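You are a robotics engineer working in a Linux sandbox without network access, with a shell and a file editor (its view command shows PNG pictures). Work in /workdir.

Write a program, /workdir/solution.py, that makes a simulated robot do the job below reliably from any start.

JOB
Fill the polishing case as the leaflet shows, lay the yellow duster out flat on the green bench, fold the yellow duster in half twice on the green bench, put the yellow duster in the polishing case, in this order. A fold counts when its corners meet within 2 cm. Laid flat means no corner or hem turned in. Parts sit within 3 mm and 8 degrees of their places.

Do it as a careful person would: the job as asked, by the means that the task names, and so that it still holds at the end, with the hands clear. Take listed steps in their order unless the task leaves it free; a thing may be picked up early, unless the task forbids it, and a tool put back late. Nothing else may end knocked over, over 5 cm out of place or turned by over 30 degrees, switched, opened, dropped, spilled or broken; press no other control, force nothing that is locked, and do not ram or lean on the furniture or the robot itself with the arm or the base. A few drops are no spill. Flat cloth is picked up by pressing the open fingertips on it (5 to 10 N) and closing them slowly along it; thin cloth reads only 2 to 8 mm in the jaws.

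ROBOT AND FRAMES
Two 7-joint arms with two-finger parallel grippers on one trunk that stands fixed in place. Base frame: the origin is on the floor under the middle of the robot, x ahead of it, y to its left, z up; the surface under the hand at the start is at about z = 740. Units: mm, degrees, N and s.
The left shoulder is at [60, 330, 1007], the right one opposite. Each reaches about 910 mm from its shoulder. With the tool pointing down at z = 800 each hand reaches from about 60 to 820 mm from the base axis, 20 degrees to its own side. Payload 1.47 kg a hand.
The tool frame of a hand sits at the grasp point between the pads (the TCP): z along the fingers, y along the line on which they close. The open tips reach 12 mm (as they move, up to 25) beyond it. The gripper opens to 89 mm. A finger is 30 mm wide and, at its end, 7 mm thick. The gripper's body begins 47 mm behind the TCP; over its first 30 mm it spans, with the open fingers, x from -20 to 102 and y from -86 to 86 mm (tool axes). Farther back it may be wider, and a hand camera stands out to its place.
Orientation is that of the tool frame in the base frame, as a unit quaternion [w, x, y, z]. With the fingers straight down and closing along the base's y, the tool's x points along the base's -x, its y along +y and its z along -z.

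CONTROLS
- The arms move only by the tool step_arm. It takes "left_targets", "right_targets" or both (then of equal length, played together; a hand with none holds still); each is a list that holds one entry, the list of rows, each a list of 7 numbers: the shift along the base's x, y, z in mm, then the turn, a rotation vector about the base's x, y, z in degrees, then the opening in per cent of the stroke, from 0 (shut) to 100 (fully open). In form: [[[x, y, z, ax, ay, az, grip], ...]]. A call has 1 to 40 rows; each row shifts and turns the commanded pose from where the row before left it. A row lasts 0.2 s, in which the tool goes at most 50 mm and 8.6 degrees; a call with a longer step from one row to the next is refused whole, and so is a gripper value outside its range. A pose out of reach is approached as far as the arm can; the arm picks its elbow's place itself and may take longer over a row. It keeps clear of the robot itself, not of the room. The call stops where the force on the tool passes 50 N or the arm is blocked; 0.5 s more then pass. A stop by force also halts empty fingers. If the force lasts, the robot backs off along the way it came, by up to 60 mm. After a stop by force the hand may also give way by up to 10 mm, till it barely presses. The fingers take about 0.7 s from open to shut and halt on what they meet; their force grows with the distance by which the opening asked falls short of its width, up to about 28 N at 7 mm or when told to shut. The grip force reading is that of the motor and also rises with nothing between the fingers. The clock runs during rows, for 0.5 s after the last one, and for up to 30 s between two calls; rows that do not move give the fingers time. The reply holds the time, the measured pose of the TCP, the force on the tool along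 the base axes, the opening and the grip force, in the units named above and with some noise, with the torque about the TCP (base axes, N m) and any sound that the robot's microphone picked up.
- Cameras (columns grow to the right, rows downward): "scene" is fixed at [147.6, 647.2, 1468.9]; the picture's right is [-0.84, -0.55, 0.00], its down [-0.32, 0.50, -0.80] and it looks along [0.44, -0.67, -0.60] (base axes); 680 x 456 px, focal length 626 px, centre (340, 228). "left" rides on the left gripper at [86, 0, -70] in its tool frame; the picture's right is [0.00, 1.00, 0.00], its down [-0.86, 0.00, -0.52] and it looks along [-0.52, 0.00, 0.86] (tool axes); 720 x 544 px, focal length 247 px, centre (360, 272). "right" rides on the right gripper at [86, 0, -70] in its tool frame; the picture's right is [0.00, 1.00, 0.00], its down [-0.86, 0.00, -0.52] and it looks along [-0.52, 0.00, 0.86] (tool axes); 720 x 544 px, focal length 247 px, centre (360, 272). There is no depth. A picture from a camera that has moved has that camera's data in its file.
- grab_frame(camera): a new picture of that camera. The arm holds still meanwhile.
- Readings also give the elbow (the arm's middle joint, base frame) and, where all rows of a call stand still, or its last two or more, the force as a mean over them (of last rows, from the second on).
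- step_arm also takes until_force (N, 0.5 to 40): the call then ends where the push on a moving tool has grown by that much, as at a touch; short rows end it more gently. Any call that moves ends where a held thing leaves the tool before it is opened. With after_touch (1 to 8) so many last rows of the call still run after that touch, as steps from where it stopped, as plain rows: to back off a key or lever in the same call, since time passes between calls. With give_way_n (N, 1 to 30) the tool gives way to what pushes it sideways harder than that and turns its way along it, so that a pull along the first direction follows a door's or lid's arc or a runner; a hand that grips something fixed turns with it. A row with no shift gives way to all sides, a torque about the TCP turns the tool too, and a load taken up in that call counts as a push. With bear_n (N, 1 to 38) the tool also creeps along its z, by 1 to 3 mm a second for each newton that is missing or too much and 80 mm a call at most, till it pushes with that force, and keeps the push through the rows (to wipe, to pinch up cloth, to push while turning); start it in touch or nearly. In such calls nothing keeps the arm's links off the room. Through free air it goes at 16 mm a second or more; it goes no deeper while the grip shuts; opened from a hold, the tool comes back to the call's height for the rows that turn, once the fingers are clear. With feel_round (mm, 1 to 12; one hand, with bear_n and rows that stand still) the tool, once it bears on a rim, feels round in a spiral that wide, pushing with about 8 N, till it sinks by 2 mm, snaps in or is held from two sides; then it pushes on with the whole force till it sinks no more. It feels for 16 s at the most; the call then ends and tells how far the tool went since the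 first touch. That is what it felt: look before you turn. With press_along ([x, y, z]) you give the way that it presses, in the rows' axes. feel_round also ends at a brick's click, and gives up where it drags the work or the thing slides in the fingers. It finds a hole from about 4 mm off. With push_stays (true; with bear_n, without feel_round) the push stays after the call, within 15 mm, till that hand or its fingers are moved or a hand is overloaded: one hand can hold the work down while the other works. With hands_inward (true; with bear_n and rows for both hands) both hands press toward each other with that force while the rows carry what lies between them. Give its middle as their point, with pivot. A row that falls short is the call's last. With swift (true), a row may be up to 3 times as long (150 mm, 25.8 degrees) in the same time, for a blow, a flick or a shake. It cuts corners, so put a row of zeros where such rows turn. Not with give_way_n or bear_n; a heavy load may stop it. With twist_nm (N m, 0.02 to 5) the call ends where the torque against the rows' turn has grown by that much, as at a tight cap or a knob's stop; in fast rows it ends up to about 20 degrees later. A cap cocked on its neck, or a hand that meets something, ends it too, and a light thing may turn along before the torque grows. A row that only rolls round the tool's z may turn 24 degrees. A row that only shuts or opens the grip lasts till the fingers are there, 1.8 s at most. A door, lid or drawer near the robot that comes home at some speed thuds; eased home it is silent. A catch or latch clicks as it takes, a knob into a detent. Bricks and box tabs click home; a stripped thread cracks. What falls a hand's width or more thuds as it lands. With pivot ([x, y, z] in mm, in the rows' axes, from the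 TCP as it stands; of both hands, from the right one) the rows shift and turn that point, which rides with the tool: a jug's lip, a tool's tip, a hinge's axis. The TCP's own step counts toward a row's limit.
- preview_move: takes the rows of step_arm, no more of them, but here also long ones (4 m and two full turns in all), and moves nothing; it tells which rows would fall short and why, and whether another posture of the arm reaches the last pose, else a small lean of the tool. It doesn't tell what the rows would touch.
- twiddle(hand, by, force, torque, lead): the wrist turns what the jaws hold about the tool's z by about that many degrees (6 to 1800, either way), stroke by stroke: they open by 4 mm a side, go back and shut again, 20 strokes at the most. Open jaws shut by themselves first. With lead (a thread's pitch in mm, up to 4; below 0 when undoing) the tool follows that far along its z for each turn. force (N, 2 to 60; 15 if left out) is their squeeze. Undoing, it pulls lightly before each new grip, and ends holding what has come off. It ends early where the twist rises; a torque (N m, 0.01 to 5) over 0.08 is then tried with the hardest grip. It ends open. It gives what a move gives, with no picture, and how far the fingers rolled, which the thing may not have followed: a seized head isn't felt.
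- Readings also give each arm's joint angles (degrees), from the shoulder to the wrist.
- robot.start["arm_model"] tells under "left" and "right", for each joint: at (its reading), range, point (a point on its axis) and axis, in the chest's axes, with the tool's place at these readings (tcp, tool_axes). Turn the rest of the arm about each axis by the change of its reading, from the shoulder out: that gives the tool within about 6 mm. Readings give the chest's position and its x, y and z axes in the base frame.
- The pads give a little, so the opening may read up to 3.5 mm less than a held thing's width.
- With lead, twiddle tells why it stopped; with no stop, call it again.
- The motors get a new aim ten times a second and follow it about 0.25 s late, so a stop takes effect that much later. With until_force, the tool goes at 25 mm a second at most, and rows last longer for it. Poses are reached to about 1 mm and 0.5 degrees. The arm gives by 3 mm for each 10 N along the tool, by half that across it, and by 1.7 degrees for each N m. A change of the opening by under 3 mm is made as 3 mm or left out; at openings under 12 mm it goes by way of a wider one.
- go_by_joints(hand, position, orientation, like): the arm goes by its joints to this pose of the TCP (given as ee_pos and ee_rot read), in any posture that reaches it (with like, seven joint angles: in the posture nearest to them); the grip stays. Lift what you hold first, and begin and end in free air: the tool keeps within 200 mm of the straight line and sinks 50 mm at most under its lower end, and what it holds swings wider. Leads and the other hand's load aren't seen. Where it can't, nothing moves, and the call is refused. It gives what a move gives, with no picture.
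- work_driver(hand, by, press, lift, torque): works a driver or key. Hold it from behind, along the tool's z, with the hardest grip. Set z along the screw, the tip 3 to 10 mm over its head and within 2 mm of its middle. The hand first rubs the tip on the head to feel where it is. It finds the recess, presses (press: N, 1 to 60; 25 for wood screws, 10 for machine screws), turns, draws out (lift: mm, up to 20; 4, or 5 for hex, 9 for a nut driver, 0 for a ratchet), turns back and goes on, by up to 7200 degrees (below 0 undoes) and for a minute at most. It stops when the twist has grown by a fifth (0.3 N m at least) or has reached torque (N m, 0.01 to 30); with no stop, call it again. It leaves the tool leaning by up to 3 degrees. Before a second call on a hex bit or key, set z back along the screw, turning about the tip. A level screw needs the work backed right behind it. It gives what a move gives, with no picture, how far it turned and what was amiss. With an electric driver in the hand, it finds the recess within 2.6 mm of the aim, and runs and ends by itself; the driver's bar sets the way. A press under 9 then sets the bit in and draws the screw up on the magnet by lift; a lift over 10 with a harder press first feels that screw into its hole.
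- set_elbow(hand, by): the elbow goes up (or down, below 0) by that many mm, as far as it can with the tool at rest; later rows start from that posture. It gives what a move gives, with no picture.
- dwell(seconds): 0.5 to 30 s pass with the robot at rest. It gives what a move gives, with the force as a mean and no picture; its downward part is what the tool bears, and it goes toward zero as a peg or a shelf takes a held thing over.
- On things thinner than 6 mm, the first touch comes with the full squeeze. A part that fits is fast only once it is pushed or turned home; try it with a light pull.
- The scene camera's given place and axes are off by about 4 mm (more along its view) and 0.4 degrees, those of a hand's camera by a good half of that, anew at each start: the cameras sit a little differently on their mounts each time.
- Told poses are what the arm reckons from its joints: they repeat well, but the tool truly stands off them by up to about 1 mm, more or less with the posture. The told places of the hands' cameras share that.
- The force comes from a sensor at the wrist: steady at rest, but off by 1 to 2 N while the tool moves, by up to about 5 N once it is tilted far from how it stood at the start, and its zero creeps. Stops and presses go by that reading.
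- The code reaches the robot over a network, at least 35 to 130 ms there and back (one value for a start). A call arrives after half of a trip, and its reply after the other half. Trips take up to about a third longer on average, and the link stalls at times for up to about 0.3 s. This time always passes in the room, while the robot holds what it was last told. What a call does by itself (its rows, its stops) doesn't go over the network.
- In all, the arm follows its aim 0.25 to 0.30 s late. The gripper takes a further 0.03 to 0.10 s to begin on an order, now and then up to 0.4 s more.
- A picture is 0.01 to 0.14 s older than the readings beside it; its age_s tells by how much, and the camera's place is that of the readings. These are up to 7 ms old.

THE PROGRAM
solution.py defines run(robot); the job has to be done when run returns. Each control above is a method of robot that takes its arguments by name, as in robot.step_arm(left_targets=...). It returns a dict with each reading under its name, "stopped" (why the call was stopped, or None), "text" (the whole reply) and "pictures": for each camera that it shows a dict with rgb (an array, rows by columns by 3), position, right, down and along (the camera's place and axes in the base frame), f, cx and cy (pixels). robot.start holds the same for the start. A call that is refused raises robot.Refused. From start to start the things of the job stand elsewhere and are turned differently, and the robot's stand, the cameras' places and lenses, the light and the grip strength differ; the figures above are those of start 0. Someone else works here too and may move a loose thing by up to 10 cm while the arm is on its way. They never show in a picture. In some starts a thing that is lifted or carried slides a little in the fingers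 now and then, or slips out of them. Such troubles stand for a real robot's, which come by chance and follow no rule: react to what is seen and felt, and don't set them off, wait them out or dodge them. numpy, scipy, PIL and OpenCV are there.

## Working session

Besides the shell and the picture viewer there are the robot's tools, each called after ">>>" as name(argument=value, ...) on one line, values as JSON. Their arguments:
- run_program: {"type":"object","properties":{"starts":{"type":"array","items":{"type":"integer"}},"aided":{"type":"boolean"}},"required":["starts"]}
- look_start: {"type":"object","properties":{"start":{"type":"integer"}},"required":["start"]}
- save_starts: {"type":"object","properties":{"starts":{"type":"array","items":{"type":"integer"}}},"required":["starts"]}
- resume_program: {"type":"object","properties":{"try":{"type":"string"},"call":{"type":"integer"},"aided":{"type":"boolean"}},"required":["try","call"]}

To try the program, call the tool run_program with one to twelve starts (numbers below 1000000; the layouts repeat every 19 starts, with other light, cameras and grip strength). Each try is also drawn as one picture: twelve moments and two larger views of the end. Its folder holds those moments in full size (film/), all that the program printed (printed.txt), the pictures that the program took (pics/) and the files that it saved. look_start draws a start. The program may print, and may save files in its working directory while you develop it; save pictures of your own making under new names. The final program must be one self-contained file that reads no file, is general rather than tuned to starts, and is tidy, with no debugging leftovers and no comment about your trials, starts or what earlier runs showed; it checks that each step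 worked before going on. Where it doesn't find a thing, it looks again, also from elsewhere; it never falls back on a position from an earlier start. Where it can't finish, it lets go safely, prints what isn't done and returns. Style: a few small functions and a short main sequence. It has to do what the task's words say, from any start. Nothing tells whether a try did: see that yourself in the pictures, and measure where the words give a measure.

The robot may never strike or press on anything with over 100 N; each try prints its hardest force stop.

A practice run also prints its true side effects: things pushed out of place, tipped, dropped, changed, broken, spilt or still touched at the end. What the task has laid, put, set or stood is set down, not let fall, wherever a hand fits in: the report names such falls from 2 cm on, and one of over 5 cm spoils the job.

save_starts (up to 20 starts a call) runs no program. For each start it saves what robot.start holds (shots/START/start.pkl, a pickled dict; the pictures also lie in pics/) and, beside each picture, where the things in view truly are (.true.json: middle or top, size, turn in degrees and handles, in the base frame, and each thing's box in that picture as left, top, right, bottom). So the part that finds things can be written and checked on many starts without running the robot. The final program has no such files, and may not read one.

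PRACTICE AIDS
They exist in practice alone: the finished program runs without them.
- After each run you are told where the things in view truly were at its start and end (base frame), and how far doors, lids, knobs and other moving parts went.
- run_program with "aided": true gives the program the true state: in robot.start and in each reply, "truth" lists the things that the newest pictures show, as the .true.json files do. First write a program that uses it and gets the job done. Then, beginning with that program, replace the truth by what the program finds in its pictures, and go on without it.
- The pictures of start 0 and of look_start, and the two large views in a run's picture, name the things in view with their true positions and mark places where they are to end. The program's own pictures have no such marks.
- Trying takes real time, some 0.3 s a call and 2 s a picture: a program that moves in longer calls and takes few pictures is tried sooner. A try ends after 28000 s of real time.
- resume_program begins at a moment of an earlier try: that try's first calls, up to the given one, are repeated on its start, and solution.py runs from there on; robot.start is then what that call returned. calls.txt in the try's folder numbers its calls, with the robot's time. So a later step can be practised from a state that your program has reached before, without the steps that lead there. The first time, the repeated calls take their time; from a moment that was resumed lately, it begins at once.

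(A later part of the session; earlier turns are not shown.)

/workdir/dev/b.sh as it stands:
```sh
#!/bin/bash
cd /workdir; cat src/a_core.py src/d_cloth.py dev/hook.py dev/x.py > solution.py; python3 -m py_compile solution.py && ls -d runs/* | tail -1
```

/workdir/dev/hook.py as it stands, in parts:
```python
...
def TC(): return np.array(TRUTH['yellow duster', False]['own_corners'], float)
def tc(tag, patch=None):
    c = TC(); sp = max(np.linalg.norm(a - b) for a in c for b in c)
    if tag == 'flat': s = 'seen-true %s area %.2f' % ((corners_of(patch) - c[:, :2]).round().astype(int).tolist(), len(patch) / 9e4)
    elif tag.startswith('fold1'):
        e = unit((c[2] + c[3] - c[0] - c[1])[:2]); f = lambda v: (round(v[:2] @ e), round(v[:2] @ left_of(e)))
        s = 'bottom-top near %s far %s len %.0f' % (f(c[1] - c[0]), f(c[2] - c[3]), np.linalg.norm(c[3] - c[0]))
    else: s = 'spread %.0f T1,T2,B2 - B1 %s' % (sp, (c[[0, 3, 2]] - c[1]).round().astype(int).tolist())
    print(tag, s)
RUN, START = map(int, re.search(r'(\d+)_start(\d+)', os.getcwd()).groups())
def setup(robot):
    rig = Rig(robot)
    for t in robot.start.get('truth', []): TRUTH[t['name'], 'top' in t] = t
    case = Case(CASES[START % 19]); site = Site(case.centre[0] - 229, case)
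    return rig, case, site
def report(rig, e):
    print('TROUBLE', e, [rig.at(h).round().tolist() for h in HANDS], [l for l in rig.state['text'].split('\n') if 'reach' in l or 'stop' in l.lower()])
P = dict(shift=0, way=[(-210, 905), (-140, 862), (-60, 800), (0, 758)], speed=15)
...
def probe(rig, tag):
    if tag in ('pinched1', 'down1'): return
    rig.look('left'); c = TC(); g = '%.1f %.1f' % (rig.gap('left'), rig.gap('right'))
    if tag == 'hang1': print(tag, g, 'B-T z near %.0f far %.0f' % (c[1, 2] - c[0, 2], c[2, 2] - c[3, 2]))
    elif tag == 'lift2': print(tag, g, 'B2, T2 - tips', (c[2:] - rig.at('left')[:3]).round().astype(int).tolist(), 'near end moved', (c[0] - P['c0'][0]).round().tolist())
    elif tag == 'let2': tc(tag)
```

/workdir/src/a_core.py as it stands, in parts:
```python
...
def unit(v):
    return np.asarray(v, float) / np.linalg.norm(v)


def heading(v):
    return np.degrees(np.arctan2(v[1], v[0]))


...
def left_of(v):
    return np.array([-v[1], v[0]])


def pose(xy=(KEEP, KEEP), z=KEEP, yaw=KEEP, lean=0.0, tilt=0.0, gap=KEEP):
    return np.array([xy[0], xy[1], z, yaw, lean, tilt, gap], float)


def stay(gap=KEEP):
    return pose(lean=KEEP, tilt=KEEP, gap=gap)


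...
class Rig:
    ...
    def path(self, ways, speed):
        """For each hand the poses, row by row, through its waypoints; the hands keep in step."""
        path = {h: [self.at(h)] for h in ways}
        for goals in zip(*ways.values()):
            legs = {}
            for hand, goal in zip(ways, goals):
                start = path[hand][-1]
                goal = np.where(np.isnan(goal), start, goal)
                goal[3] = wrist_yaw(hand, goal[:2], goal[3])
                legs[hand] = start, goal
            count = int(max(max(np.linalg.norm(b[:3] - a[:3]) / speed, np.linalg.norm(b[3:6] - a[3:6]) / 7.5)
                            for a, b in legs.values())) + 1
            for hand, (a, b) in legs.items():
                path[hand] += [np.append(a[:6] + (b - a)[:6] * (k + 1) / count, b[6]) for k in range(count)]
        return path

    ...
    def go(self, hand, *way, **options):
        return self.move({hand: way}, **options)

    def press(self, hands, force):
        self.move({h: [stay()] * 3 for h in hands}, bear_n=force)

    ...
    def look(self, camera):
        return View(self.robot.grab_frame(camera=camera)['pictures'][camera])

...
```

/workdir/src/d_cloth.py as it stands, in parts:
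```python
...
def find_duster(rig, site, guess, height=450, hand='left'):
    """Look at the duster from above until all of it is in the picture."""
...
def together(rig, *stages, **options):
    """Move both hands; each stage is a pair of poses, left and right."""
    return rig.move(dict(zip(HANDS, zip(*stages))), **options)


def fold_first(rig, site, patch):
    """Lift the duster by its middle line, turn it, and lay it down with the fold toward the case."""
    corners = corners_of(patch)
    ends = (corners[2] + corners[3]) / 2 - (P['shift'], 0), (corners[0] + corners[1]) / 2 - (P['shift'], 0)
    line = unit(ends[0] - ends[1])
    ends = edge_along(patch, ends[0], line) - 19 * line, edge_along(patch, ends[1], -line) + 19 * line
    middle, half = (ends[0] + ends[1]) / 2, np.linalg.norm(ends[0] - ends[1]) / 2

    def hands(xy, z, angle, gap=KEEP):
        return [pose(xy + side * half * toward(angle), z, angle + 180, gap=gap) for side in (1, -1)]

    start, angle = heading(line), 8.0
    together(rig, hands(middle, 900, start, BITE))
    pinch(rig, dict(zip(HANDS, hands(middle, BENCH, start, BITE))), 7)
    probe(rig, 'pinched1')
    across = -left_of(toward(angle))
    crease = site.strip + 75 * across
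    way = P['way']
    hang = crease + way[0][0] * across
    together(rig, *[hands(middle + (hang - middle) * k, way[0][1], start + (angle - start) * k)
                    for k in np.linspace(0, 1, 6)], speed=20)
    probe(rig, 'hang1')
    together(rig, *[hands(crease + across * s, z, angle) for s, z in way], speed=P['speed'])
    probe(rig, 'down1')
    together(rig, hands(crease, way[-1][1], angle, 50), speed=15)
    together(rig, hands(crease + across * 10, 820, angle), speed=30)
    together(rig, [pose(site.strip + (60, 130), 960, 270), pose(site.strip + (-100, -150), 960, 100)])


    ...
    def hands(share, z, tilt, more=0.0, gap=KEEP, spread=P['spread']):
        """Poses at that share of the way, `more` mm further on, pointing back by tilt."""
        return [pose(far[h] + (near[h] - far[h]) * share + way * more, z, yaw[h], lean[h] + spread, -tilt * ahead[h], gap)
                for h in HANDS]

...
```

```bash
cd /workdir; python3 - <<'EOF'
p='src/d_cloth.py'; s=open(p).read()
s=s.replace("    probe(rig, 'pinched1')\n","    half += P['taut']\n")
s=s.replace("    probe(rig, 'down1')\n","""    if P['jerk']:
        together(rig, hands(crease, way[-1][1], angle), speed=150, swift=True)
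""")
open(p,'w').write(s)
EOF
sed -i "s/np.linalg.norm(b\[3:6\] - a\[3:6\]) \/ 7.5/np.linalg.norm(b[3:6] - a[3:6]) \/ 7.5/" src/a_core.py
cat > dev/x.py <<'EOF'
def run(robot):
    rig, case, site = setup(robot); P.update(taut=0, jerk=0)
    site.strip = site.strip + (0, 20)
    P.update({73: dict(jerk=1, way=[(-280, 905), (-210, 862), (-130, 800), (-70, 758)]), 74: dict(taut=3), 75: dict(taut=-3, speed=8), 76: dict(way=[(-230, 905), (-230, 892), (-120, 870), (-30, 800), (0, 758)], speed=30)}[RUN])
    try:
        patch = find_duster(rig, site, site.corner + 150)
        fold_first(rig, site, patch)
        patch = find_duster(rig, site, site.strip, 300); tc('fold1')
        for k in range(2):
            c = TC(); way = unit((c[0] + c[1] - c[2] - c[3])[:2]); across = left_of(way)
            over = (c[1] - c[0])[:2] @ across
            a = c[0, :2] - way * 12; yaw = heading(across) - 90
            rig.go('left', pose(a - across * 12, 780, yaw, gap=0), stay(), stay(), pose(z=742)); rig.press(['left'], 3)
            rig.go('left', pose(a + across * (over - 5)), speed=5, bear_n=3); rig.go('left', pose(z=800)); rig.look('left'); tc('fold1 pushed %.0f, T1 moved %s' % (over, (TC() - c)[0].round()))
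    except Trouble as e: report(rig, e)
EOF
dev/b.sh
```

```text
runs/072_start0
```

>>> resume_program(try="053_start0", call=26, aided=true)

```text
start 0: the program ran to its end; ended at 103 s after 25 calls; force stops 0; side effects: none; picture: runs/073_start0/film.png
truly, at the start (base frame, mm): white compound bar middle [391.0, -273.0, 783.0], turned 133.0 degrees; red compound bar middle [359.0, -195.0, 783.0], turned 77.0 degrees; blue compound bar middle [365.0, -415.0, 783.0], turned 171.0 degrees; hard buffing wheel middle [329.0, -339.0, 758.0], turned -69.0 degrees; yellow duster middle [709.0, 323.0, 753.0], its own corners [[586.0, 264.0, 741.0], [803.0, 238.0, 741.0], [821.0, 393.0, 741.0], [621.0, 420.0, 741.0]], 40% lying open; green bench top [695.0, -192.0, 740.0], turned -90.0 degrees; polishing case top [534.0, -217.0, 758.0], turned -90.0 degrees; polishing case middle [534.0, -265.0, 779.0], turned -90.0 degrees; polishing board middle [492.0, -265.0, 746.0], turned -90.0 degrees
truly, at the end (base frame, mm): white compound bar middle [391.0, -273.0, 783.0], turned 133.0 degrees; red compound bar middle [359.0, -195.0, 783.0], turned 77.0 degrees; yellow duster middle [505.0, 45.0, 742.0], its own corners [[338.0, 93.0, 742.0], [346.0, 88.0, 741.0], [643.0, 132.0, 741.0], [637.0, 136.0, 741.0]], 52% lying open; green bench top [695.0, -192.0, 740.0], turned -90.0 degrees; polishing case top [534.0, -217.0, 758.0], turned -90.0 degrees; polishing board middle [492.0, -265.0, 746.0], turned -90.0 degrees; polishing case middle [534.0, -265.0, 779.0], turned -90.0 degrees
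hang1 2.4 2.4 B-T z near 1 far -4
fold1 bottom-top near (7, -11) far (4, -5) len 302
fold1 pushed 11, T1 moved [ 0. -5.  0.] bottom-top near (7, -6) far (5, -5) len 302
fold1 pushed 6, T1 moved [0. 0. 0.] bottom-top near (7, -6) far (5, -5) len 302
```

>>> resume_program(try="053_start0", call=26, aided=true)

```text
start 0: the program ran to its end; ended at 101 s after 24 calls; force stops 0; side effects: none; picture: runs/074_start0/film.png
truly, at the start (base frame, mm): white compound bar middle [391.0, -273.0, 783.0], turned 133.0 degrees; red compound bar middle [359.0, -195.0, 783.0], turned 77.0 degrees; blue compound bar middle [365.0, -415.0, 783.0], turned 171.0 degrees; hard buffing wheel middle [329.0, -339.0, 758.0], turned -69.0 degrees; yellow duster middle [709.0, 323.0, 753.0], its own corners [[586.0, 264.0, 741.0], [803.0, 238.0, 741.0], [821.0, 393.0, 741.0], [621.0, 420.0, 741.0]], 40% lying open; green bench top [695.0, -192.0, 740.0], turned -90.0 degrees; polishing case top [534.0, -217.0, 758.0], turned -90.0 degrees; polishing case middle [534.0, -265.0, 779.0], turned -90.0 degrees; polishing board middle [492.0, -265.0, 746.0], turned -90.0 degrees
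truly, at the end (base frame, mm): white compound bar middle [391.0, -273.0, 783.0], turned 133.0 degrees; red compound bar middle [359.0, -195.0, 783.0], turned 77.0 degrees; yellow duster middle [505.0, 45.0, 742.0], its own corners [[337.0, 91.0, 742.0], [346.0, 83.0, 741.0], [640.0, 133.0, 741.0], [635.0, 140.0, 741.0]], 52% lying open; green bench top [695.0, -192.0, 740.0], turned -90.0 degrees; polishing case top [534.0, -217.0, 758.0], turned -90.0 degrees; polishing board middle [492.0, -265.0, 746.0], turned -90.0 degrees; polishing case middle [534.0, -265.0, 779.0], turned -90.0 degrees
hang1 2.0 2.0 B-T z near 2 far -1
fold1 bottom-top near (7, -16) far (2, -7) len 302
fold1 pushed 16, T1 moved [ 0. -6.  1.] bottom-top near (6, -10) far (3, -8) len 302
fold1 pushed 10, T1 moved [-1. -2.  0.] bottom-top near (8, -9) far (4, -8) len 302
```

>>> resume_program(try="053_start0", call=26, aided=true)

```text
start 0: the program ran to its end; ended at 100 s after 24 calls; force stops 0; side effects: none; picture: runs/075_start0/film.png
truly, at the start (base frame, mm): white compound bar middle [391.0, -273.0, 783.0], turned 133.0 degrees; red compound bar middle [359.0, -195.0, 783.0], turned 77.0 degrees; blue compound bar middle [365.0, -415.0, 783.0], turned 171.0 degrees; hard buffing wheel middle [329.0, -339.0, 758.0], turned -69.0 degrees; yellow duster middle [709.0, 323.0, 753.0], its own corners [[586.0, 264.0, 741.0], [803.0, 238.0, 741.0], [821.0, 393.0, 741.0], [621.0, 420.0, 741.0]], 40% lying open; green bench top [695.0, -192.0, 740.0], turned -90.0 degrees; polishing case top [534.0, -217.0, 758.0], turned -90.0 degrees; polishing case middle [534.0, -265.0, 779.0], turned -90.0 degrees; polishing board middle [492.0, -265.0, 746.0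], turned -90.0 degrees
truly, at the end (base frame, mm): white compound bar middle [391.0, -273.0, 783.0], turned 133.0 degrees; red compound bar middle [359.0, -195.0, 783.0], turned 77.0 degrees; yellow duster middle [506.0, 48.0, 742.0], its own corners [[337.0, 92.0, 742.0], [347.0, 85.0, 741.0], [644.0, 134.0, 741.0], [635.0, 142.0, 741.0]], 52% lying open; green bench top [695.0, -192.0, 740.0], turned -90.0 degrees; polishing case top [534.0, -217.0, 758.0], turned -90.0 degrees; polishing board middle [492.0, -265.0, 746.0], turned -90.0 degrees; polishing case middle [534.0, -265.0, 779.0], turned -90.0 degrees
hang1 2.0 2.0 B-T z near 3 far -4
fold1 bottom-top near (6, -17) far (6, -8) len 302
fold1 pushed 17, T1 moved [ 0. -8.  1.] bottom-top near (7, -9) far (7, -8) len 302
fold1 pushed 9, T1 moved [-1. -1.  0.] bottom-top near (9, -9) far (8, -9) len 302
```

>>> resume_program(try="053_start0", call=26, aided=true)

```text
start 0: the program ran to its end; ended at 98 s after 24 calls; force stops 0; side effects: none; picture: runs/076_start0/film.png
truly, at the start (base frame, mm): white compound bar middle [391.0, -273.0, 783.0], turned 133.0 degrees; red compound bar middle [359.0, -195.0, 783.0], turned 77.0 degrees; blue compound bar middle [365.0, -415.0, 783.0], turned 171.0 degrees; hard buffing wheel middle [329.0, -339.0, 758.0], turned -69.0 degrees; yellow duster middle [709.0, 323.0, 753.0], its own corners [[586.0, 264.0, 741.0], [803.0, 238.0, 741.0], [821.0, 393.0, 741.0], [621.0, 420.0, 741.0]], 40% lying open; green bench top [695.0, -192.0, 740.0], turned -90.0 degrees; polishing case top [534.0, -217.0, 758.0], turned -90.0 degrees; polishing case middle [534.0, -265.0, 779.0], turned -90.0 degrees; polishing board middle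 [492.0, -265.0, 746.0], turned -90.0 degrees
truly, at the end (base frame, mm): white compound bar middle [391.0, -273.0, 783.0], turned 133.0 degrees; red compound bar middle [359.0, -195.0, 783.0], turned 77.0 degrees; yellow duster middle [505.0, 44.0, 742.0], its own corners [[337.0, 90.0, 741.0], [346.0, 86.0, 741.0], [643.0, 133.0, 741.0], [636.0, 135.0, 742.0]], 53% lying open; green bench top [695.0, -192.0, 740.0], turned -90.0 degrees; polishing case top [534.0, -217.0, 758.0], turned -90.0 degrees; polishing board middle [492.0, -265.0, 746.0], turned -90.0 degrees; polishing case middle [534.0, -265.0, 779.0], turned -90.0 degrees
hang1 2.0 2.0 B-T z near 2 far -3
fold1 bottom-top near (7, -9) far (7, -3) len 302
fold1 pushed 9, T1 moved [ 0. -4. -1.] bottom-top near (8, -5) far (7, -3) len 302
fold1 pushed 5, T1 moved [0. 0. 0.] bottom-top near (8, -5) far (7, -3) len 302
```

```bash
cd /workdir; ls; cat src/a_core.py
```

```text
__pycache__
dev
pics
runs
shots
solution.py
src
start0
"""Fill the polishing case, lay the duster flat, fold it twice and put it in the case.

Lengths are in mm and angles in degrees, in the base frame. A hand's pose is that of the point
between its shut fingertips. At yaw 0 the hand's camera is on the robot's side; lean tips the hand
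toward its camera, tilt turns it so that one finger stands lower than the other.
"""
import itertools

import cv2
import numpy as np
from scipy import ndimage, optimize
from scipy.spatial.transform import Rotation

BENCH = 740.0       # height of the bench top
TIP = 24.0          # shut fingertips beyond the TCP
OPEN = 88.8         # widest gap of the jaws
HANDS = ('left', 'right')
SHOULDER = {'left': np.array([60.0, 330.0]), 'right': np.array([60.0, -330.0])}
KEEP = np.nan       # in a pose: leave this value as it is


class Trouble(Exception):
    """A step did not come out as it should."""


# ---------------------------------------------------------------- geometry

def unit(v):
    return np.asarray(v, float) / np.linalg.norm(v)


def heading(v):
    return np.degrees(np.arctan2(v[1], v[0]))


def toward(angle):
    return np.array([np.cos(np.radians(angle)), np.sin(np.radians(angle))])


def left_of(v):
    return np.array([-v[1], v[0]])


def pose(xy=(KEEP, KEEP), z=KEEP, yaw=KEEP, lean=0.0, tilt=0.0, gap=KEEP):
    return np.array([xy[0], xy[1], z, yaw, lean, tilt, gap], float)


def stay(gap=KEEP):
    return pose(lean=KEEP, tilt=KEEP, gap=gap)


def attitude(p):
    return Rotation.from_euler('ZXY', [p[3], p[5], 180 - p[4]], degrees=True)


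def tcp(p):
    return p[:3] - attitude(p).apply([0, 0, TIP])


def wrist_yaw(hand, xy, yaw):
    """The same yaw, counted so that the wrist never rolls through its end stop."""
    stop = heading(xy - SHOULDER[hand])
    return stop + (yaw - stop) % 360


# ---------------------------------------------------------------- robot

class View:
    """A picture with its camera's geometry."""

    def __init__(self, picture):
        self.rgb = np.asarray(picture['rgb'], np.float32)
        self.origin = np.array(picture['position'], float)
        self.axes = np.array([picture[k] for k in ('right', 'down', 'along')], float)
        self.focal, self.centre = picture['f'], np.array([picture['cx'], picture['cy']]) - 0.5

    def pixels(self, points):
        local = (np.asarray(points, float) - self.origin) @ self.axes.T
        return local[..., :2] / np.maximum(local[..., 2:], 1) * self.focal + self.centre

    def on_level(self, pixels, z):
        """Where these pixels' rays meet the level z."""
        local = (np.asarray(pixels, float) - self.centre) / self.focal
        rays = local @ self.axes[:2] + self.axes[2]
        return self.origin[:2] + rays[..., :2] * (z - self.origin[2]) / np.minimum(rays[..., 2:], -1e-3)

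    def sample(self, image, points, outside=0):
        """The image's values at a grid of points in space."""
        where = self.pixels(points).astype(np.float32)
        return cv2.remap(image, where[..., 0], where[..., 1], cv2.INTER_LINEAR, borderValue=[outside] * 3)


def grid(low, high, z, step=1.0):
    xs, ys = (np.arange(a, b, step) for a, b in zip(low, high))
    return np.stack(np.meshgrid(xs, ys, [z], indexing='ij'), -1)[:, :, 0]


class Rig:
    """The two arms, driven by poses."""

    def __init__(self, robot):
        self.robot, self.state = robot, robot.start
        self.asked = {h: self.gap(h) for h in HANDS}

    def gap(self, hand):
        return self.state[hand + '_finger_gap']

    def force(self, hand):
        return np.array(self.state[hand + '_force'])

    def at(self, hand):
        turn = Rotation.from_quat(np.roll(self.state[hand + '_ee_rot'], -1))
        tip = np.array(self.state[hand + '_ee_pos']) + turn.apply([0, 0, TIP])
        yaw, tilt, lean = (turn * Rotation.from_euler('y', 180, degrees=True)).as_euler('ZXY', degrees=True)
        return pose(tip, tip[2], wrist_yaw(hand, tip[:2], yaw), -lean, tilt, self.asked[hand])

    def path(self, ways, speed):
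        """For each hand the poses, row by row, through its waypoints; the hands keep in step."""
        path = {h: [self.at(h)] for h in ways}
        for goals in zip(*ways.values()):
            legs = {}
            for hand, goal in zip(ways, goals):
                start = path[hand][-1]
                goal = np.where(np.isnan(goal), start, goal)
                goal[3] = wrist_yaw(hand, goal[:2], goal[3])
                legs[hand] = start, goal
            count = int(max(max(np.linalg.norm(b[:3] - a[:3]) / speed, np.linalg.norm(b[3:6] - a[3:6]) / 7.5)
                            for a, b in legs.values())) + 1
            for hand, (a, b) in legs.items():
                path[hand] += [np.append(a[:6] + (b - a)[:6] * (k + 1) / count, b[6]) for k in range(count)]
        return path

    def move(self, ways, speed=40.0, **options):
        """Move the hands through their waypoints, at most `speed` mm a row. Returns why it stopped."""
        path = self.path(ways, speed)
        rows = {h: [[*(tcp(b) - tcp(a)), *(attitude(b) * attitude(a).inv()).as_rotvec(degrees=True),
                     np.clip(100 * b[6] / OPEN, 0, 100)] for a, b in zip(p, p[1:])] for h, p in path.items()}
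        for first in range(0, max(map(len, rows.values())), 40):
            part = {h + '_targets': [np.array(r[first:first + 40]).tolist()] for h, r in rows.items()}
            self.state = self.robot.step_arm(**part, **options)
            if self.state['stopped']:
                break
        self.asked.update({h: p[-1][6] for h, p in path.items()})
        missed = [h for h, p in path.items() if np.linalg.norm(self.at(h)[:3] - p[-1][:3]) > 15]
        if missed and not options:
            raise Trouble(f'the {missed[0]} hand did not get there: {self.state["stopped"] or "out of reach"}')
        return self.state['stopped']

    def go(self, hand, *way, **options):
        return self.move({hand: way}, **options)

    def press(self, hands, force):
        self.move({h: [stay()] * 3 for h in hands}, bear_n=force)

    def rise(self, hands, z):
        self.move({h: [pose(z=max(z, self.at(h)[2]), lean=KEEP, tilt=KEEP)] for h in hands})

    def unwind(self, hand, goal):
        """Go to a pose by the joints, into the plain elbow-up posture."""
        side = 1 if hand == 'right' else -1
        azimuth = heading(goal[:2] - SHOULDER[hand])
        like = [side * azimuth, 10, 0, 110, 0, 65, side * (180 - (goal[3] - azimuth) % 360)]
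        self.state = self.robot.go_by_joints(hand=hand, position=tcp(goal).tolist(), like=np.array(like).tolist(),
                                             orientation=np.roll(attitude(goal).as_quat(), 1).tolist())

    def look(self, camera):
        return View(self.robot.grab_frame(camera=camera)['pictures'][camera])

    def look_down(self, hand, xy, height, yaw):
        """A picture from that height over the bench, with xy in the part that the fingers leave free."""
        spot = xy + toward(yaw) * (86 - 0.22 * height)
        reach = spot - SHOULDER[hand]
        spot = SHOULDER[hand] + unit(reach) * min(np.linalg.norm(reach), 560)
        self.go(hand, pose(spot, BENCH + height - 70 - TIP, yaw, gap=OPEN), stay(), stay(), stay())
        return self.look(hand)


REST = {'left': pose((420, 400), 1000, 270, gap=OPEN), 'right': pose((420, -300), 1000, 90, gap=OPEN)}


def park(rig, hand):
    rig.rise([hand], 900)
    rig.go(hand, REST[hand])
```

```bash
cd /workdir; cat src/d_cloth.py; echo ------; cat dev/hook.py; echo ------; cat dev/x.py; cat dev/b.sh dev/crop.sh dev/last.sh
```

```text
# ---------------------------------------------------------------- the duster

SIDE = 300.0        # the duster's edge
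BITE = 48.0         # length of cloth that a pinch gathers


def yellow(rgb):
    """Above 0 on the duster, below 0 on the green bench and on grey things."""
    r, g, b = np.moveaxis(rgb, -1, 0)
    return (np.minimum(r, 1.25 * g) - b) / (r + g + b + 30) - 0.09


def duster_patch(view, low, high, z=BENCH + 2):
    """The duster's silhouette within a box, as points a millimetre apart, and whether all of it shows."""
    points = grid(low, high, z)
    score = view.sample(yellow(cv2.GaussianBlur(view.rgb, (0, 0), 0.7)), points, outside=-1)
    labels, _ = ndimage.label(ndimage.binary_opening(score > 0, iterations=2))
    votes = np.bincount(labels[score > 0.16], minlength=2)[1:]
    if votes.max() < 2500:
        return None, False
    patch = ndimage.binary_fill_holes(labels == votes.argmax() + 1)
    patch = ndimage.binary_dilation(patch, iterations=4, mask=patch | (score > 0))
    columns, rows = view.pixels(points[patch]).T
    height, width = view.rgb.shape[:2]
    whole = min(columns.min(), rows.min(), width - columns.max(), 0.56 * height - rows.max()) > 3
    return points[patch][:, :2], whole


def find_duster(rig, site, guess, height=450, hand='left'):
    """Look at the duster from above until all of it is in the picture."""
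    others = [site.corner + (300, 400), site.corner + (150, 100), site.corner + (300, 200)]
    for _ in range(5):
        view = rig.look_down(hand, guess, height, REST[hand][3])
        patch, whole = duster_patch(view, (site.front + 1, site.free_from), site.corner + (720, 620))
        if whole:
            return patch
        if patch is None and not others:
            break
        guess = others.pop() if patch is None else (patch.min(0) + patch.max(0)) / 2
        height = min(height + 50, 520)
    raise Trouble('the duster is not to be seen')


def corners_of(patch):
    """The four corners of a silhouette, anticlockwise from the near right one."""
    hull = cv2.approxPolyDP(cv2.convexHull(patch.astype(np.float32)), 3, True)[:, 0].astype(float)
    bulk = [np.mean(np.linalg.norm(patch - p, axis=1) < 25) * len(patch) / (np.pi * 25 ** 2) for p in hull]

    def merit(pick):
        return cv2.contourArea(hull[list(pick)].astype(np.float32)) * (1 - np.mean([bulk[i] for i in pick]))

    if len(hull) < 4:
        raise Trouble('the duster shows no four corners')
    corners = hull[list(max(itertools.combinations(range(len(hull)), 4), key=merit))]
    return np.roll(corners, -corners.sum(1).argmin(), axis=0)


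def inside(patch, corner):
    """A spot for the fingertips just inside a corner."""
    return corner + 28 * unit(patch[np.linalg.norm(patch - corner, axis=1) < 35].mean(0) - corner)


def edge_along(patch, start, direction, width=12):
    """The silhouette's last point on the line from start in that direction."""
    offsets = patch - start
    lane = offsets[np.abs(offsets @ left_of(direction)) < width] @ direction
    if not len(lane):
        raise Trouble('the duster has lost its shape')
    return start + direction * np.sort(lane)[-min(len(lane), 6)]


def slide(rig, strokes):
    """Press the shut fingertips on the cloth and draw it from one spot to another."""
    rig.move({h: [pose(a, 860, REST[h][3], gap=0), pose(a, BENCH + 4)] for h, (a, _) in strokes.items()})
    rig.press(strokes, 4)
    rig.move({h: [pose(b)] for h, (_, b) in strokes.items()}, speed=12, bear_n=4)
    rig.rise(strokes, 860)


def lay_flat(rig, site):
    """Draw the corners out to those of a square until the duster covers all of it. Returns its silhouette."""
    square = site.corner + np.array([(0, 0), (SIDE, 0), (SIDE, SIDE), (0, SIDE)])
    spots = square + 20 * np.array([(1, 1), (-1, 1), (-1, -1), (1, -1)])
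    guess = site.corner + (330, 350)
    for _ in range(9):
        patch = find_duster(rig, site, guess)
        corners = corners_of(patch)
        off = np.linalg.norm(corners - square, axis=1)
        if off.max() < 7 and len(patch) > 0.94 * SIDE ** 2:
            return patch
        grips = np.array([inside(patch, c) for c in corners])
        goals = np.where(off[:, None] < 25, grips + square - corners, spots)
        if np.linalg.norm(grips[0] - SHOULDER['right']) > 670:
            slide(rig, {'left': (grips[0], spots[0] + (60, 40))})
            guess = spots[0] + (170, 150)
            continue
        left, right = (3, 0) if off[[0, 3]].max() > min(15, off[[1, 2]].max()) else (2, 1)
        slide(rig, {'left': (grips[left], goals[left]), 'right': (grips[right], goals[right])})
        park(rig, 'right')
        guess = square.mean(0)
    raise Trouble('the duster does not lie flat')


def closing(start, slip=0.0):
    """Waypoints on which the jaws shut slowly from this pose; the hand goes `slip` mm along its closing line."""
    gaps = [*np.arange(start[6] - 6, 15, -6), 0, 0, 0]
    along = left_of(toward(start[3])) * slip / start[6]
    tilts = [np.clip(start[5] * (start[6] + 7) / (g + 7), -5, 5) for g in gaps]
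    return [pose(start[:2] + along * (start[6] - g), KEEP, start[3], start[4], t, g) for g, t in zip(gaps, tilts)]


def pinch(rig, starts, force, slips=None):
    """Set the open fingertips on the cloth, press and gather it between them."""
    rig.move({h: [pose(p, BENCH + 50, *p[3:]), pose(p, BENCH + 3 + 0.26 * p[4], *p[3:])] for h, p in starts.items()})
    rig.press(starts, force)
    rig.move({h: closing(p, slips[h] if slips else 0) for h, p in starts.items()}, bear_n=force)
    if min(rig.gap(h) for h in starts) < 1:
        raise Trouble('the pinch caught no cloth')


def together(rig, *stages, **options):
    """Move both hands; each stage is a pair of poses, left and right."""
    return rig.move(dict(zip(HANDS, zip(*stages))), **options)


def fold_first(rig, site, patch):
    """Lift the duster by its middle line, turn it, and lay it down with the fold toward the case."""
    corners = corners_of(patch)
    ends = (corners[2] + corners[3]) / 2 - (P['shift'], 0), (corners[0] + corners[1]) / 2 - (P['shift'], 0)
    line = unit(ends[0] - ends[1])
    ends = edge_along(patch, ends[0], line) - 19 * line, edge_along(patch, ends[1], -line) + 19 * line
    middle, half = (ends[0] + ends[1]) / 2, np.linalg.norm(ends[0] - ends[1]) / 2

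    def hands(xy, z, angle, gap=KEEP):
        return [pose(xy + side * half * toward(angle), z, angle + 180, gap=gap) for side in (1, -1)]

    start, angle = heading(line), 8.0
    together(rig, hands(middle, 900, start, BITE))
    pinch(rig, dict(zip(HANDS, hands(middle, BENCH, start, BITE))), 7)
    half += P['taut']
    across = -left_of(toward(angle))
    crease = site.strip + 75 * across
    way = P['way']
    hang = crease + way[0][0] * across
    together(rig, *[hands(middle + (hang - middle) * k, way[0][1], start + (angle - start) * k)
                    for k in np.linspace(0, 1, 6)], speed=20)
    probe(rig, 'hang1')
    together(rig, *[hands(crease + across * s, z, angle) for s, z in way], speed=P['speed'])
    if P['jerk']:
        together(rig, hands(crease, way[-1][1], angle), speed=150, swift=True)
    together(rig, hands(crease, way[-1][1], angle, 50), speed=15)
    together(rig, hands(crease + across * 10, 820, angle), speed=30)
    together(rig, [pose(site.strip + (60, 130), 960, 270), pose(site.strip + (-100, -150), 960, 100)])


def fold_second(rig, site, patch):
    """Take the strip's far end, both layers, and lay it over on the near end."""
    corners = corners_of(patch)
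    way = unit(corners[3] - corners[2])
    across = left_of(way)
    width = (edge_along(patch, corners[2] + way * 30, across) - corners[2]) @ across
    lanes = {'left': P['lane'], 'right': width - P['laner']}
    far = {h: edge_along(patch, corners[2] + across * lanes[h], -way, 15) for h in HANDS}
    near = {h: edge_along(patch, corners[3] + across * lanes[h], way) for h in HANDS}
    yaw = {'left': heading(across), 'right': heading(-across)}
    lean, ahead = {'left': 0, 'right': 10}, {'left': -1, 'right': 1}
    G = P['G']

    def hands(share, z, tilt, more=0.0, gap=KEEP, spread=P['spread']):
        """Poses at that share of the way, `more` mm further on, pointing back by tilt."""
        return [pose(far[h] + (near[h] - far[h]) * share + way * more, z, yaw[h], lean[h] + spread, -tilt * ahead[h], gap)
                for h in HANDS]

    starts = dict(zip(HANDS, hands(0, BENCH, 0, G / 2 - P['out'], G, 0)))
    starts['left'][5] = P['tilt'] * ahead['left']
    starts['right'][5] = P['tiltr'] * ahead['right']
    rig.move({h: [pose(p[:2] + toward(p[3]) * -40, 860, *p[3:])] for h, p in starts.items()})
    pinch(rig, starts, P['F'], {h: -ahead[h] * G * P['slip'] for h in HANDS})
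    probe(rig, 'pinched2')
    together(rig, hands(0, 790, 0, G + 8), speed=12)
    probe(rig, 'lift2')
    together(rig, hands(0.32, 830, 0), hands(0.5, 843, 5), hands(0.68, 820, 20),
             hands(1, P['zrel'], P['trel'], -P['short']), speed=12)
    probe(rig, 'down2')
    together(rig, hands(1, P['zrel'], P['trel'], -P['short'], 40), speed=12)
    together(rig, hands(1, P['zrel'] + 40, P['trel'], 40 - P['short']), speed=8)
    together(rig, hands(1, 830, 0, -70, 0), speed=30)
    probe(rig, 'let2')
    rig.go('right', pose(near['right'] + across * 100, 900, yaw['right']))
    rig.go('left', *[pose(near['left'] + way * s, z) for s, z in ((-70, 750), (20, 748), (20, 860))], speed=10)


def put_in_case(rig, site, patch, case):
    """Take the folded duster by the first fold and draw it in over the case's wall."""
    corners = corners_of(patch)
    along = unit(corners[1] - corners[0])
    inward = left_of(along)
    edge = edge_along(patch, corners[0] + along * 38, -inward)
    aside = (edge - patch.mean(0)) @ along
    start = pose(edge + inward * 15, BENCH, heading(along) + 180, gap=38)
    rig.go('right', pose(start, 880, start[3], gap=38))
    pinch(rig, {'right': start}, 5, {'right': -19})
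    rig.go('right', pose(edge + inward * 50, 805), pose(edge + inward * 95, 910), speed=12)
    yaw = case.angle + 180
    way = [(175, 910), (147, 876), (87, 846), (-3, 811), (-52, 778)]
    rig.go('right', *[pose(case.at(aside, 48 + s), z, yaw) for s, z in way], speed=12)
    rig.go('right', stay(36), pose(z=830), speed=12)

------

import os, re
CASES = {0: [534, -265], 1: [584, -365], 2: [534, -265], 3: [484, -215], 4: [584, -215], 5: [484, -165], 6: [484, -215], 7: [584, -315], 8: [534, -265], 9: [584, -265], 10: [534, -265], 11: [534, -315], 12: [534, -165], 13: [584, -265], 14: [484, -215], 15: [534, -315], 16: [434, -265], 17: [484, -215], 18: [484, -165]}
class Case:
    def __init__(s, c): s.centre = np.array(c[:2], float); s.angle = 0.0
    def at(s, a, b): return s.centre + (a, b)
class Site:
    def __init__(s, front, case):
        s.front = front; s.free_from = case.centre[1] + 165
        x = min(front + 40, 375); y = max(case.centre[1] + 230, -25)
        s.corner = np.array([x, max(case.centre[1] + 195, -60)]); s.strip = np.array([x + 160, y + 75])
TRUTH = {}
def look(self, camera):
    rep = self.robot.grab_frame(camera=camera)
    for t in rep.get('truth', []): TRUTH[t['name'], 'top' in t] = t
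    return View(rep['pictures'][camera])
Rig.look = look
def TC(): return np.array(TRUTH['yellow duster', False]['own_corners'], float)
def tc(tag, patch=None):
    c = TC(); sp = max(np.linalg.norm(a - b) for a in c for b in c)
    if tag == 'flat': s = 'seen-true %s area %.2f' % ((corners_of(patch) - c[:, :2]).round().astype(int).tolist(), len(patch) / 9e4)
    elif tag.startswith('fold1'):
        e = unit((c[2] + c[3] - c[0] - c[1])[:2]); f = lambda v: (round(v[:2] @ e), round(v[:2] @ left_of(e)))
        s = 'bottom-top near %s far %s len %.0f' % (f(c[1] - c[0]), f(c[2] - c[3]), np.linalg.norm(c[3] - c[0]))
    else: s = 'spread %.0f T1,T2,B2 - B1 %s' % (sp, (c[[0, 3, 2]] - c[1]).round().astype(int).tolist())
    print(tag, s)
RUN, START = map(int, re.search(r'(\d+)_start(\d+)', os.getcwd()).groups())
def setup(robot):
    rig = Rig(robot)
    for t in robot.start.get('truth', []): TRUTH[t['name'], 'top' in t] = t
    case = Case(CASES[START % 19]); site = Site(case.centre[0] - 229, case)
    return rig, case, site
def report(rig, e):
    print('TROUBLE', e, [rig.at(h).round().tolist() for h in HANDS], [l for l in rig.state['text'].split('\n') if 'reach' in l or 'stop' in l.lower()])
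P = dict(shift=0, way=[(-210, 905), (-140, 862), (-60, 800), (0, 758)], speed=15)
P.update(lane=25, laner=22, slip=-0.5, out=3, tilt=1.9, tiltr=0, F=11, zrel=768, trel=40, short=50, G=56, spread=5)
def probe(rig, tag):
    if tag in ('pinched1', 'down1'): return
    rig.look('left'); c = TC(); g = '%.1f %.1f' % (rig.gap('left'), rig.gap('right'))
    if tag == 'hang1': print(tag, g, 'B-T z near %.0f far %.0f' % (c[1, 2] - c[0, 2], c[2, 2] - c[3, 2]))
    elif tag == 'lift2': print(tag, g, 'B2, T2 - tips', (c[2:] - rig.at('left')[:3]).round().astype(int).tolist(), 'near end moved', (c[0] - P['c0'][0]).round().tolist())
    elif tag == 'let2': tc(tag)
------
def run(robot):
    rig, case, site = setup(robot); P.update(taut=0, jerk=0)
    site.strip = site.strip + (0, 20)
    P.update({73: dict(jerk=1, way=[(-280, 905), (-210, 862), (-130, 800), (-70, 758)]), 74: dict(taut=3), 75: dict(taut=-3, speed=8), 76: dict(way=[(-230, 905), (-230, 892), (-120, 870), (-30, 800), (0, 758)], speed=30)}[RUN])
    try:
        patch = find_duster(rig, site, site.corner + 150)
        fold_first(rig, site, patch)
        patch = find_duster(rig, site, site.strip, 300); tc('fold1')
        for k in range(2):
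            c = TC(); way = unit((c[0] + c[1] - c[2] - c[3])[:2]); across = left_of(way)
            over = (c[1] - c[0])[:2] @ across
            a = c[0, :2] - way * 12; yaw = heading(across) - 90
            rig.go('left', pose(a - across * 12, 780, yaw, gap=0), stay(), stay(), pose(z=742)); rig.press(['left'], 3)
            rig.go('left', pose(a + across * (over - 5)), speed=5, bear_n=3); rig.go('left', pose(z=800)); rig.look('left'); tc('fold1 pushed %.0f, T1 moved %s' % (over, (TC() - c)[0].round()))
    except Trouble as e: report(rig, e)
#!/bin/bash
cd /workdir; cat src/a_core.py src/d_cloth.py dev/hook.py dev/x.py > solution.py; python3 -m py_compile solution.py && ls -d runs/* | tail -1
#!/bin/bash
# usage: crop.sh cols scale 'sedrange' x0 x1 y0 y1 [run]
cd /workdir; d=${8:-$(ls -d runs/* | tail -1)}
python3 - $1 $2 $4 $5 $6 $7 $(ls $d/pics/*.png | grep -v 000_ | sed -n "$3") <<'PY'
import sys,cv2,numpy as np
cols=int(sys.argv[1]); sc=float(sys.argv[2]); x0,x1,y0,y1=map(int,sys.argv[3:7]); ims=[]
for f in sys.argv[7:]:
    im=cv2.resize(cv2.imread(f)[y0:y1,x0:x1],None,fx=sc,fy=sc,interpolation=cv2.INTER_CUBIC if sc>=1 else cv2.INTER_AREA)
    cv2.putText(im,f.split('/')[1][:3]+'/'+f.split('/')[-1][:-4],(5,15),0,0.5,(0,0,255),1); ims.append(im)
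while len(ims)%cols: ims.append(np.zeros_like(ims[0]))
cv2.imwrite('dev/a.png',np.vstack([np.hstack(ims[i:i+cols]) for i in range(0,len(ims),cols)]))
PY
#!/bin/bash
# usage: last.sh cols scale [sed range]
d=$(ls -d runs/* | tail -1); echo $d
python3 dev/mont.py dev/a.png $1 $2 $(ls $d/pics/*.png | grep -v 000_ | sed -n "${3:-1,\$}p")
```

View /workdir/start0/pics/000_scene.png

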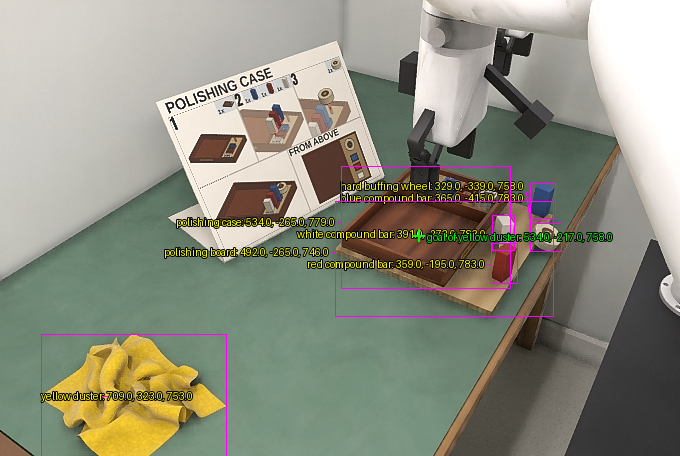

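```bash
cd /workdir; ls runs/003_start0 runs/003_start0/pics shots/0 shots/0/pics dev; python3 -c "
import json
for t in json.load(open('shots/0/pics/000_right.true.json')) if False else []: print(t)
"; cat shots/0/pics/*scene*.true.json | head -c 3500
```

```text
dev:
a.png
b.png
b.sh
base.py
cl.py
crop.sh
e1.py
e10.py
e11.py
e12.py
e13.py
e14.py
e15.py
e16.py
e17.py
e18.py
e19.py
e2.py
e3.py
e4.py
e5.py
e6.py
e7.py
e8.py
e9.py
ex.py
fold2_edge.py
fold2_mid.py
hook.py
last.sh
m_left.png
m_right.png
m_scene.png
mont.py
montage.py
truths.py
x.py

runs/003_start0:
calls.txt
film
film.png
l0.pkl
l1.pkl
pics
printed.txt
r0.pkl
r1.pkl
r2.pkl
r3.pkl
r4.pkl
r5.pkl
r6.pkl
r7.pkl
solution.py

runs/003_start0/pics:
000_left.json
000_left.png
000_right.json
000_right.png
000_scene.json
000_scene.png
002_right.json
002_right.png
003_left.json
003_left.png
005_right.json
005_right.png
008_right.json
008_right.png
010_right.json
010_right.png
012_right.json
012_right.png
018_right.json
018_right.png
022_right.json
022_right.png
024_right.json
024_right.png
026_left.json
026_left.png

shots/0:
pics
start.pkl

shots/0/pics:
000_left.json
000_left.png
000_left.true.json
000_right.json
000_right.png
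000_right.true.json
000_scene.json
000_scene.png
000_scene.true.json
{"time_s": 0.0, "things": [{"name": "white compound bar", "centre": [391.0, -273.0, 783.0], "size": [30.0, 22.0, 62.0], "yaw": 133.0, "tilt": 0, "foot_top_z": [752.0, 814.0], "box": [492, 215, 514, 250]}, {"name": "red compound bar", "centre": [359.0, -195.0, 783.0], "size": [30.0, 22.0, 62.0], "yaw": 77.0, "tilt": 0, "foot_top_z": [752.0, 814.0], "box": [491, 243, 517, 283]}, {"name": "blue compound bar", "centre": [365.0, -415.0, 783.0], "size": [30.0, 22.0, 62.0], "yaw": 171.0, "tilt": 0, "foot_top_z": [752.0, 814.0], "box": [530, 183, 555, 218]}, {"name": "hard buffing wheel", "centre": [329.0, -339.0, 758.0], "size": [54.0, 54.0, 20.0], "yaw": -69.0, "tilt": 21, "foot_top_z": [736.0, 780.0], "box": [530, 223, 561, 251]}, {"name": "yellow duster", "centre": [709.0, 323.0, 753.0], "corners": [[586.0, 264.0, 741.0], [803.0, 238.0, 741.0], [821.0, 393.0, 741.0], [621.0, 420.0, 741.0]], "top_z": 785.0, "own_corners": [[586.0, 264.0, 741.0], [803.0, 238.0, 741.0], [821.0, 393.0, 741.0], [621.0, 420.0, 741.0]], "lies_open": 0.4, "box": [41, 334, 226, 456]}, {"name": "green bench", "top": [695.0, -192.0, 740.0], "size": [1280.0, 780.0], "yaw": -90.0}, {"name": "polishing case", "top": [534.0, -217.0, 758.0], "size": [188.0, 192.0], "yaw": -90.0}, {"name": "polishing case", "centre": [534.0, -265.0, 779.0], "size": [300.0, 208.0, 54.0], "yaw": -90.0, "tilt": 0, "foot_top_z": [752.0, 806.0], "box": [341, 166, 510, 288]}, {"name": "polishing board", "centre": [492.0, -265.0, 746.0], "size": [320.0, 304.0, 12.0], "yaw": -90.0, "tilt": 0, "foot_top_z": [740.0, 752.0], "box": [335, 201, 553, 316]}]}
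```

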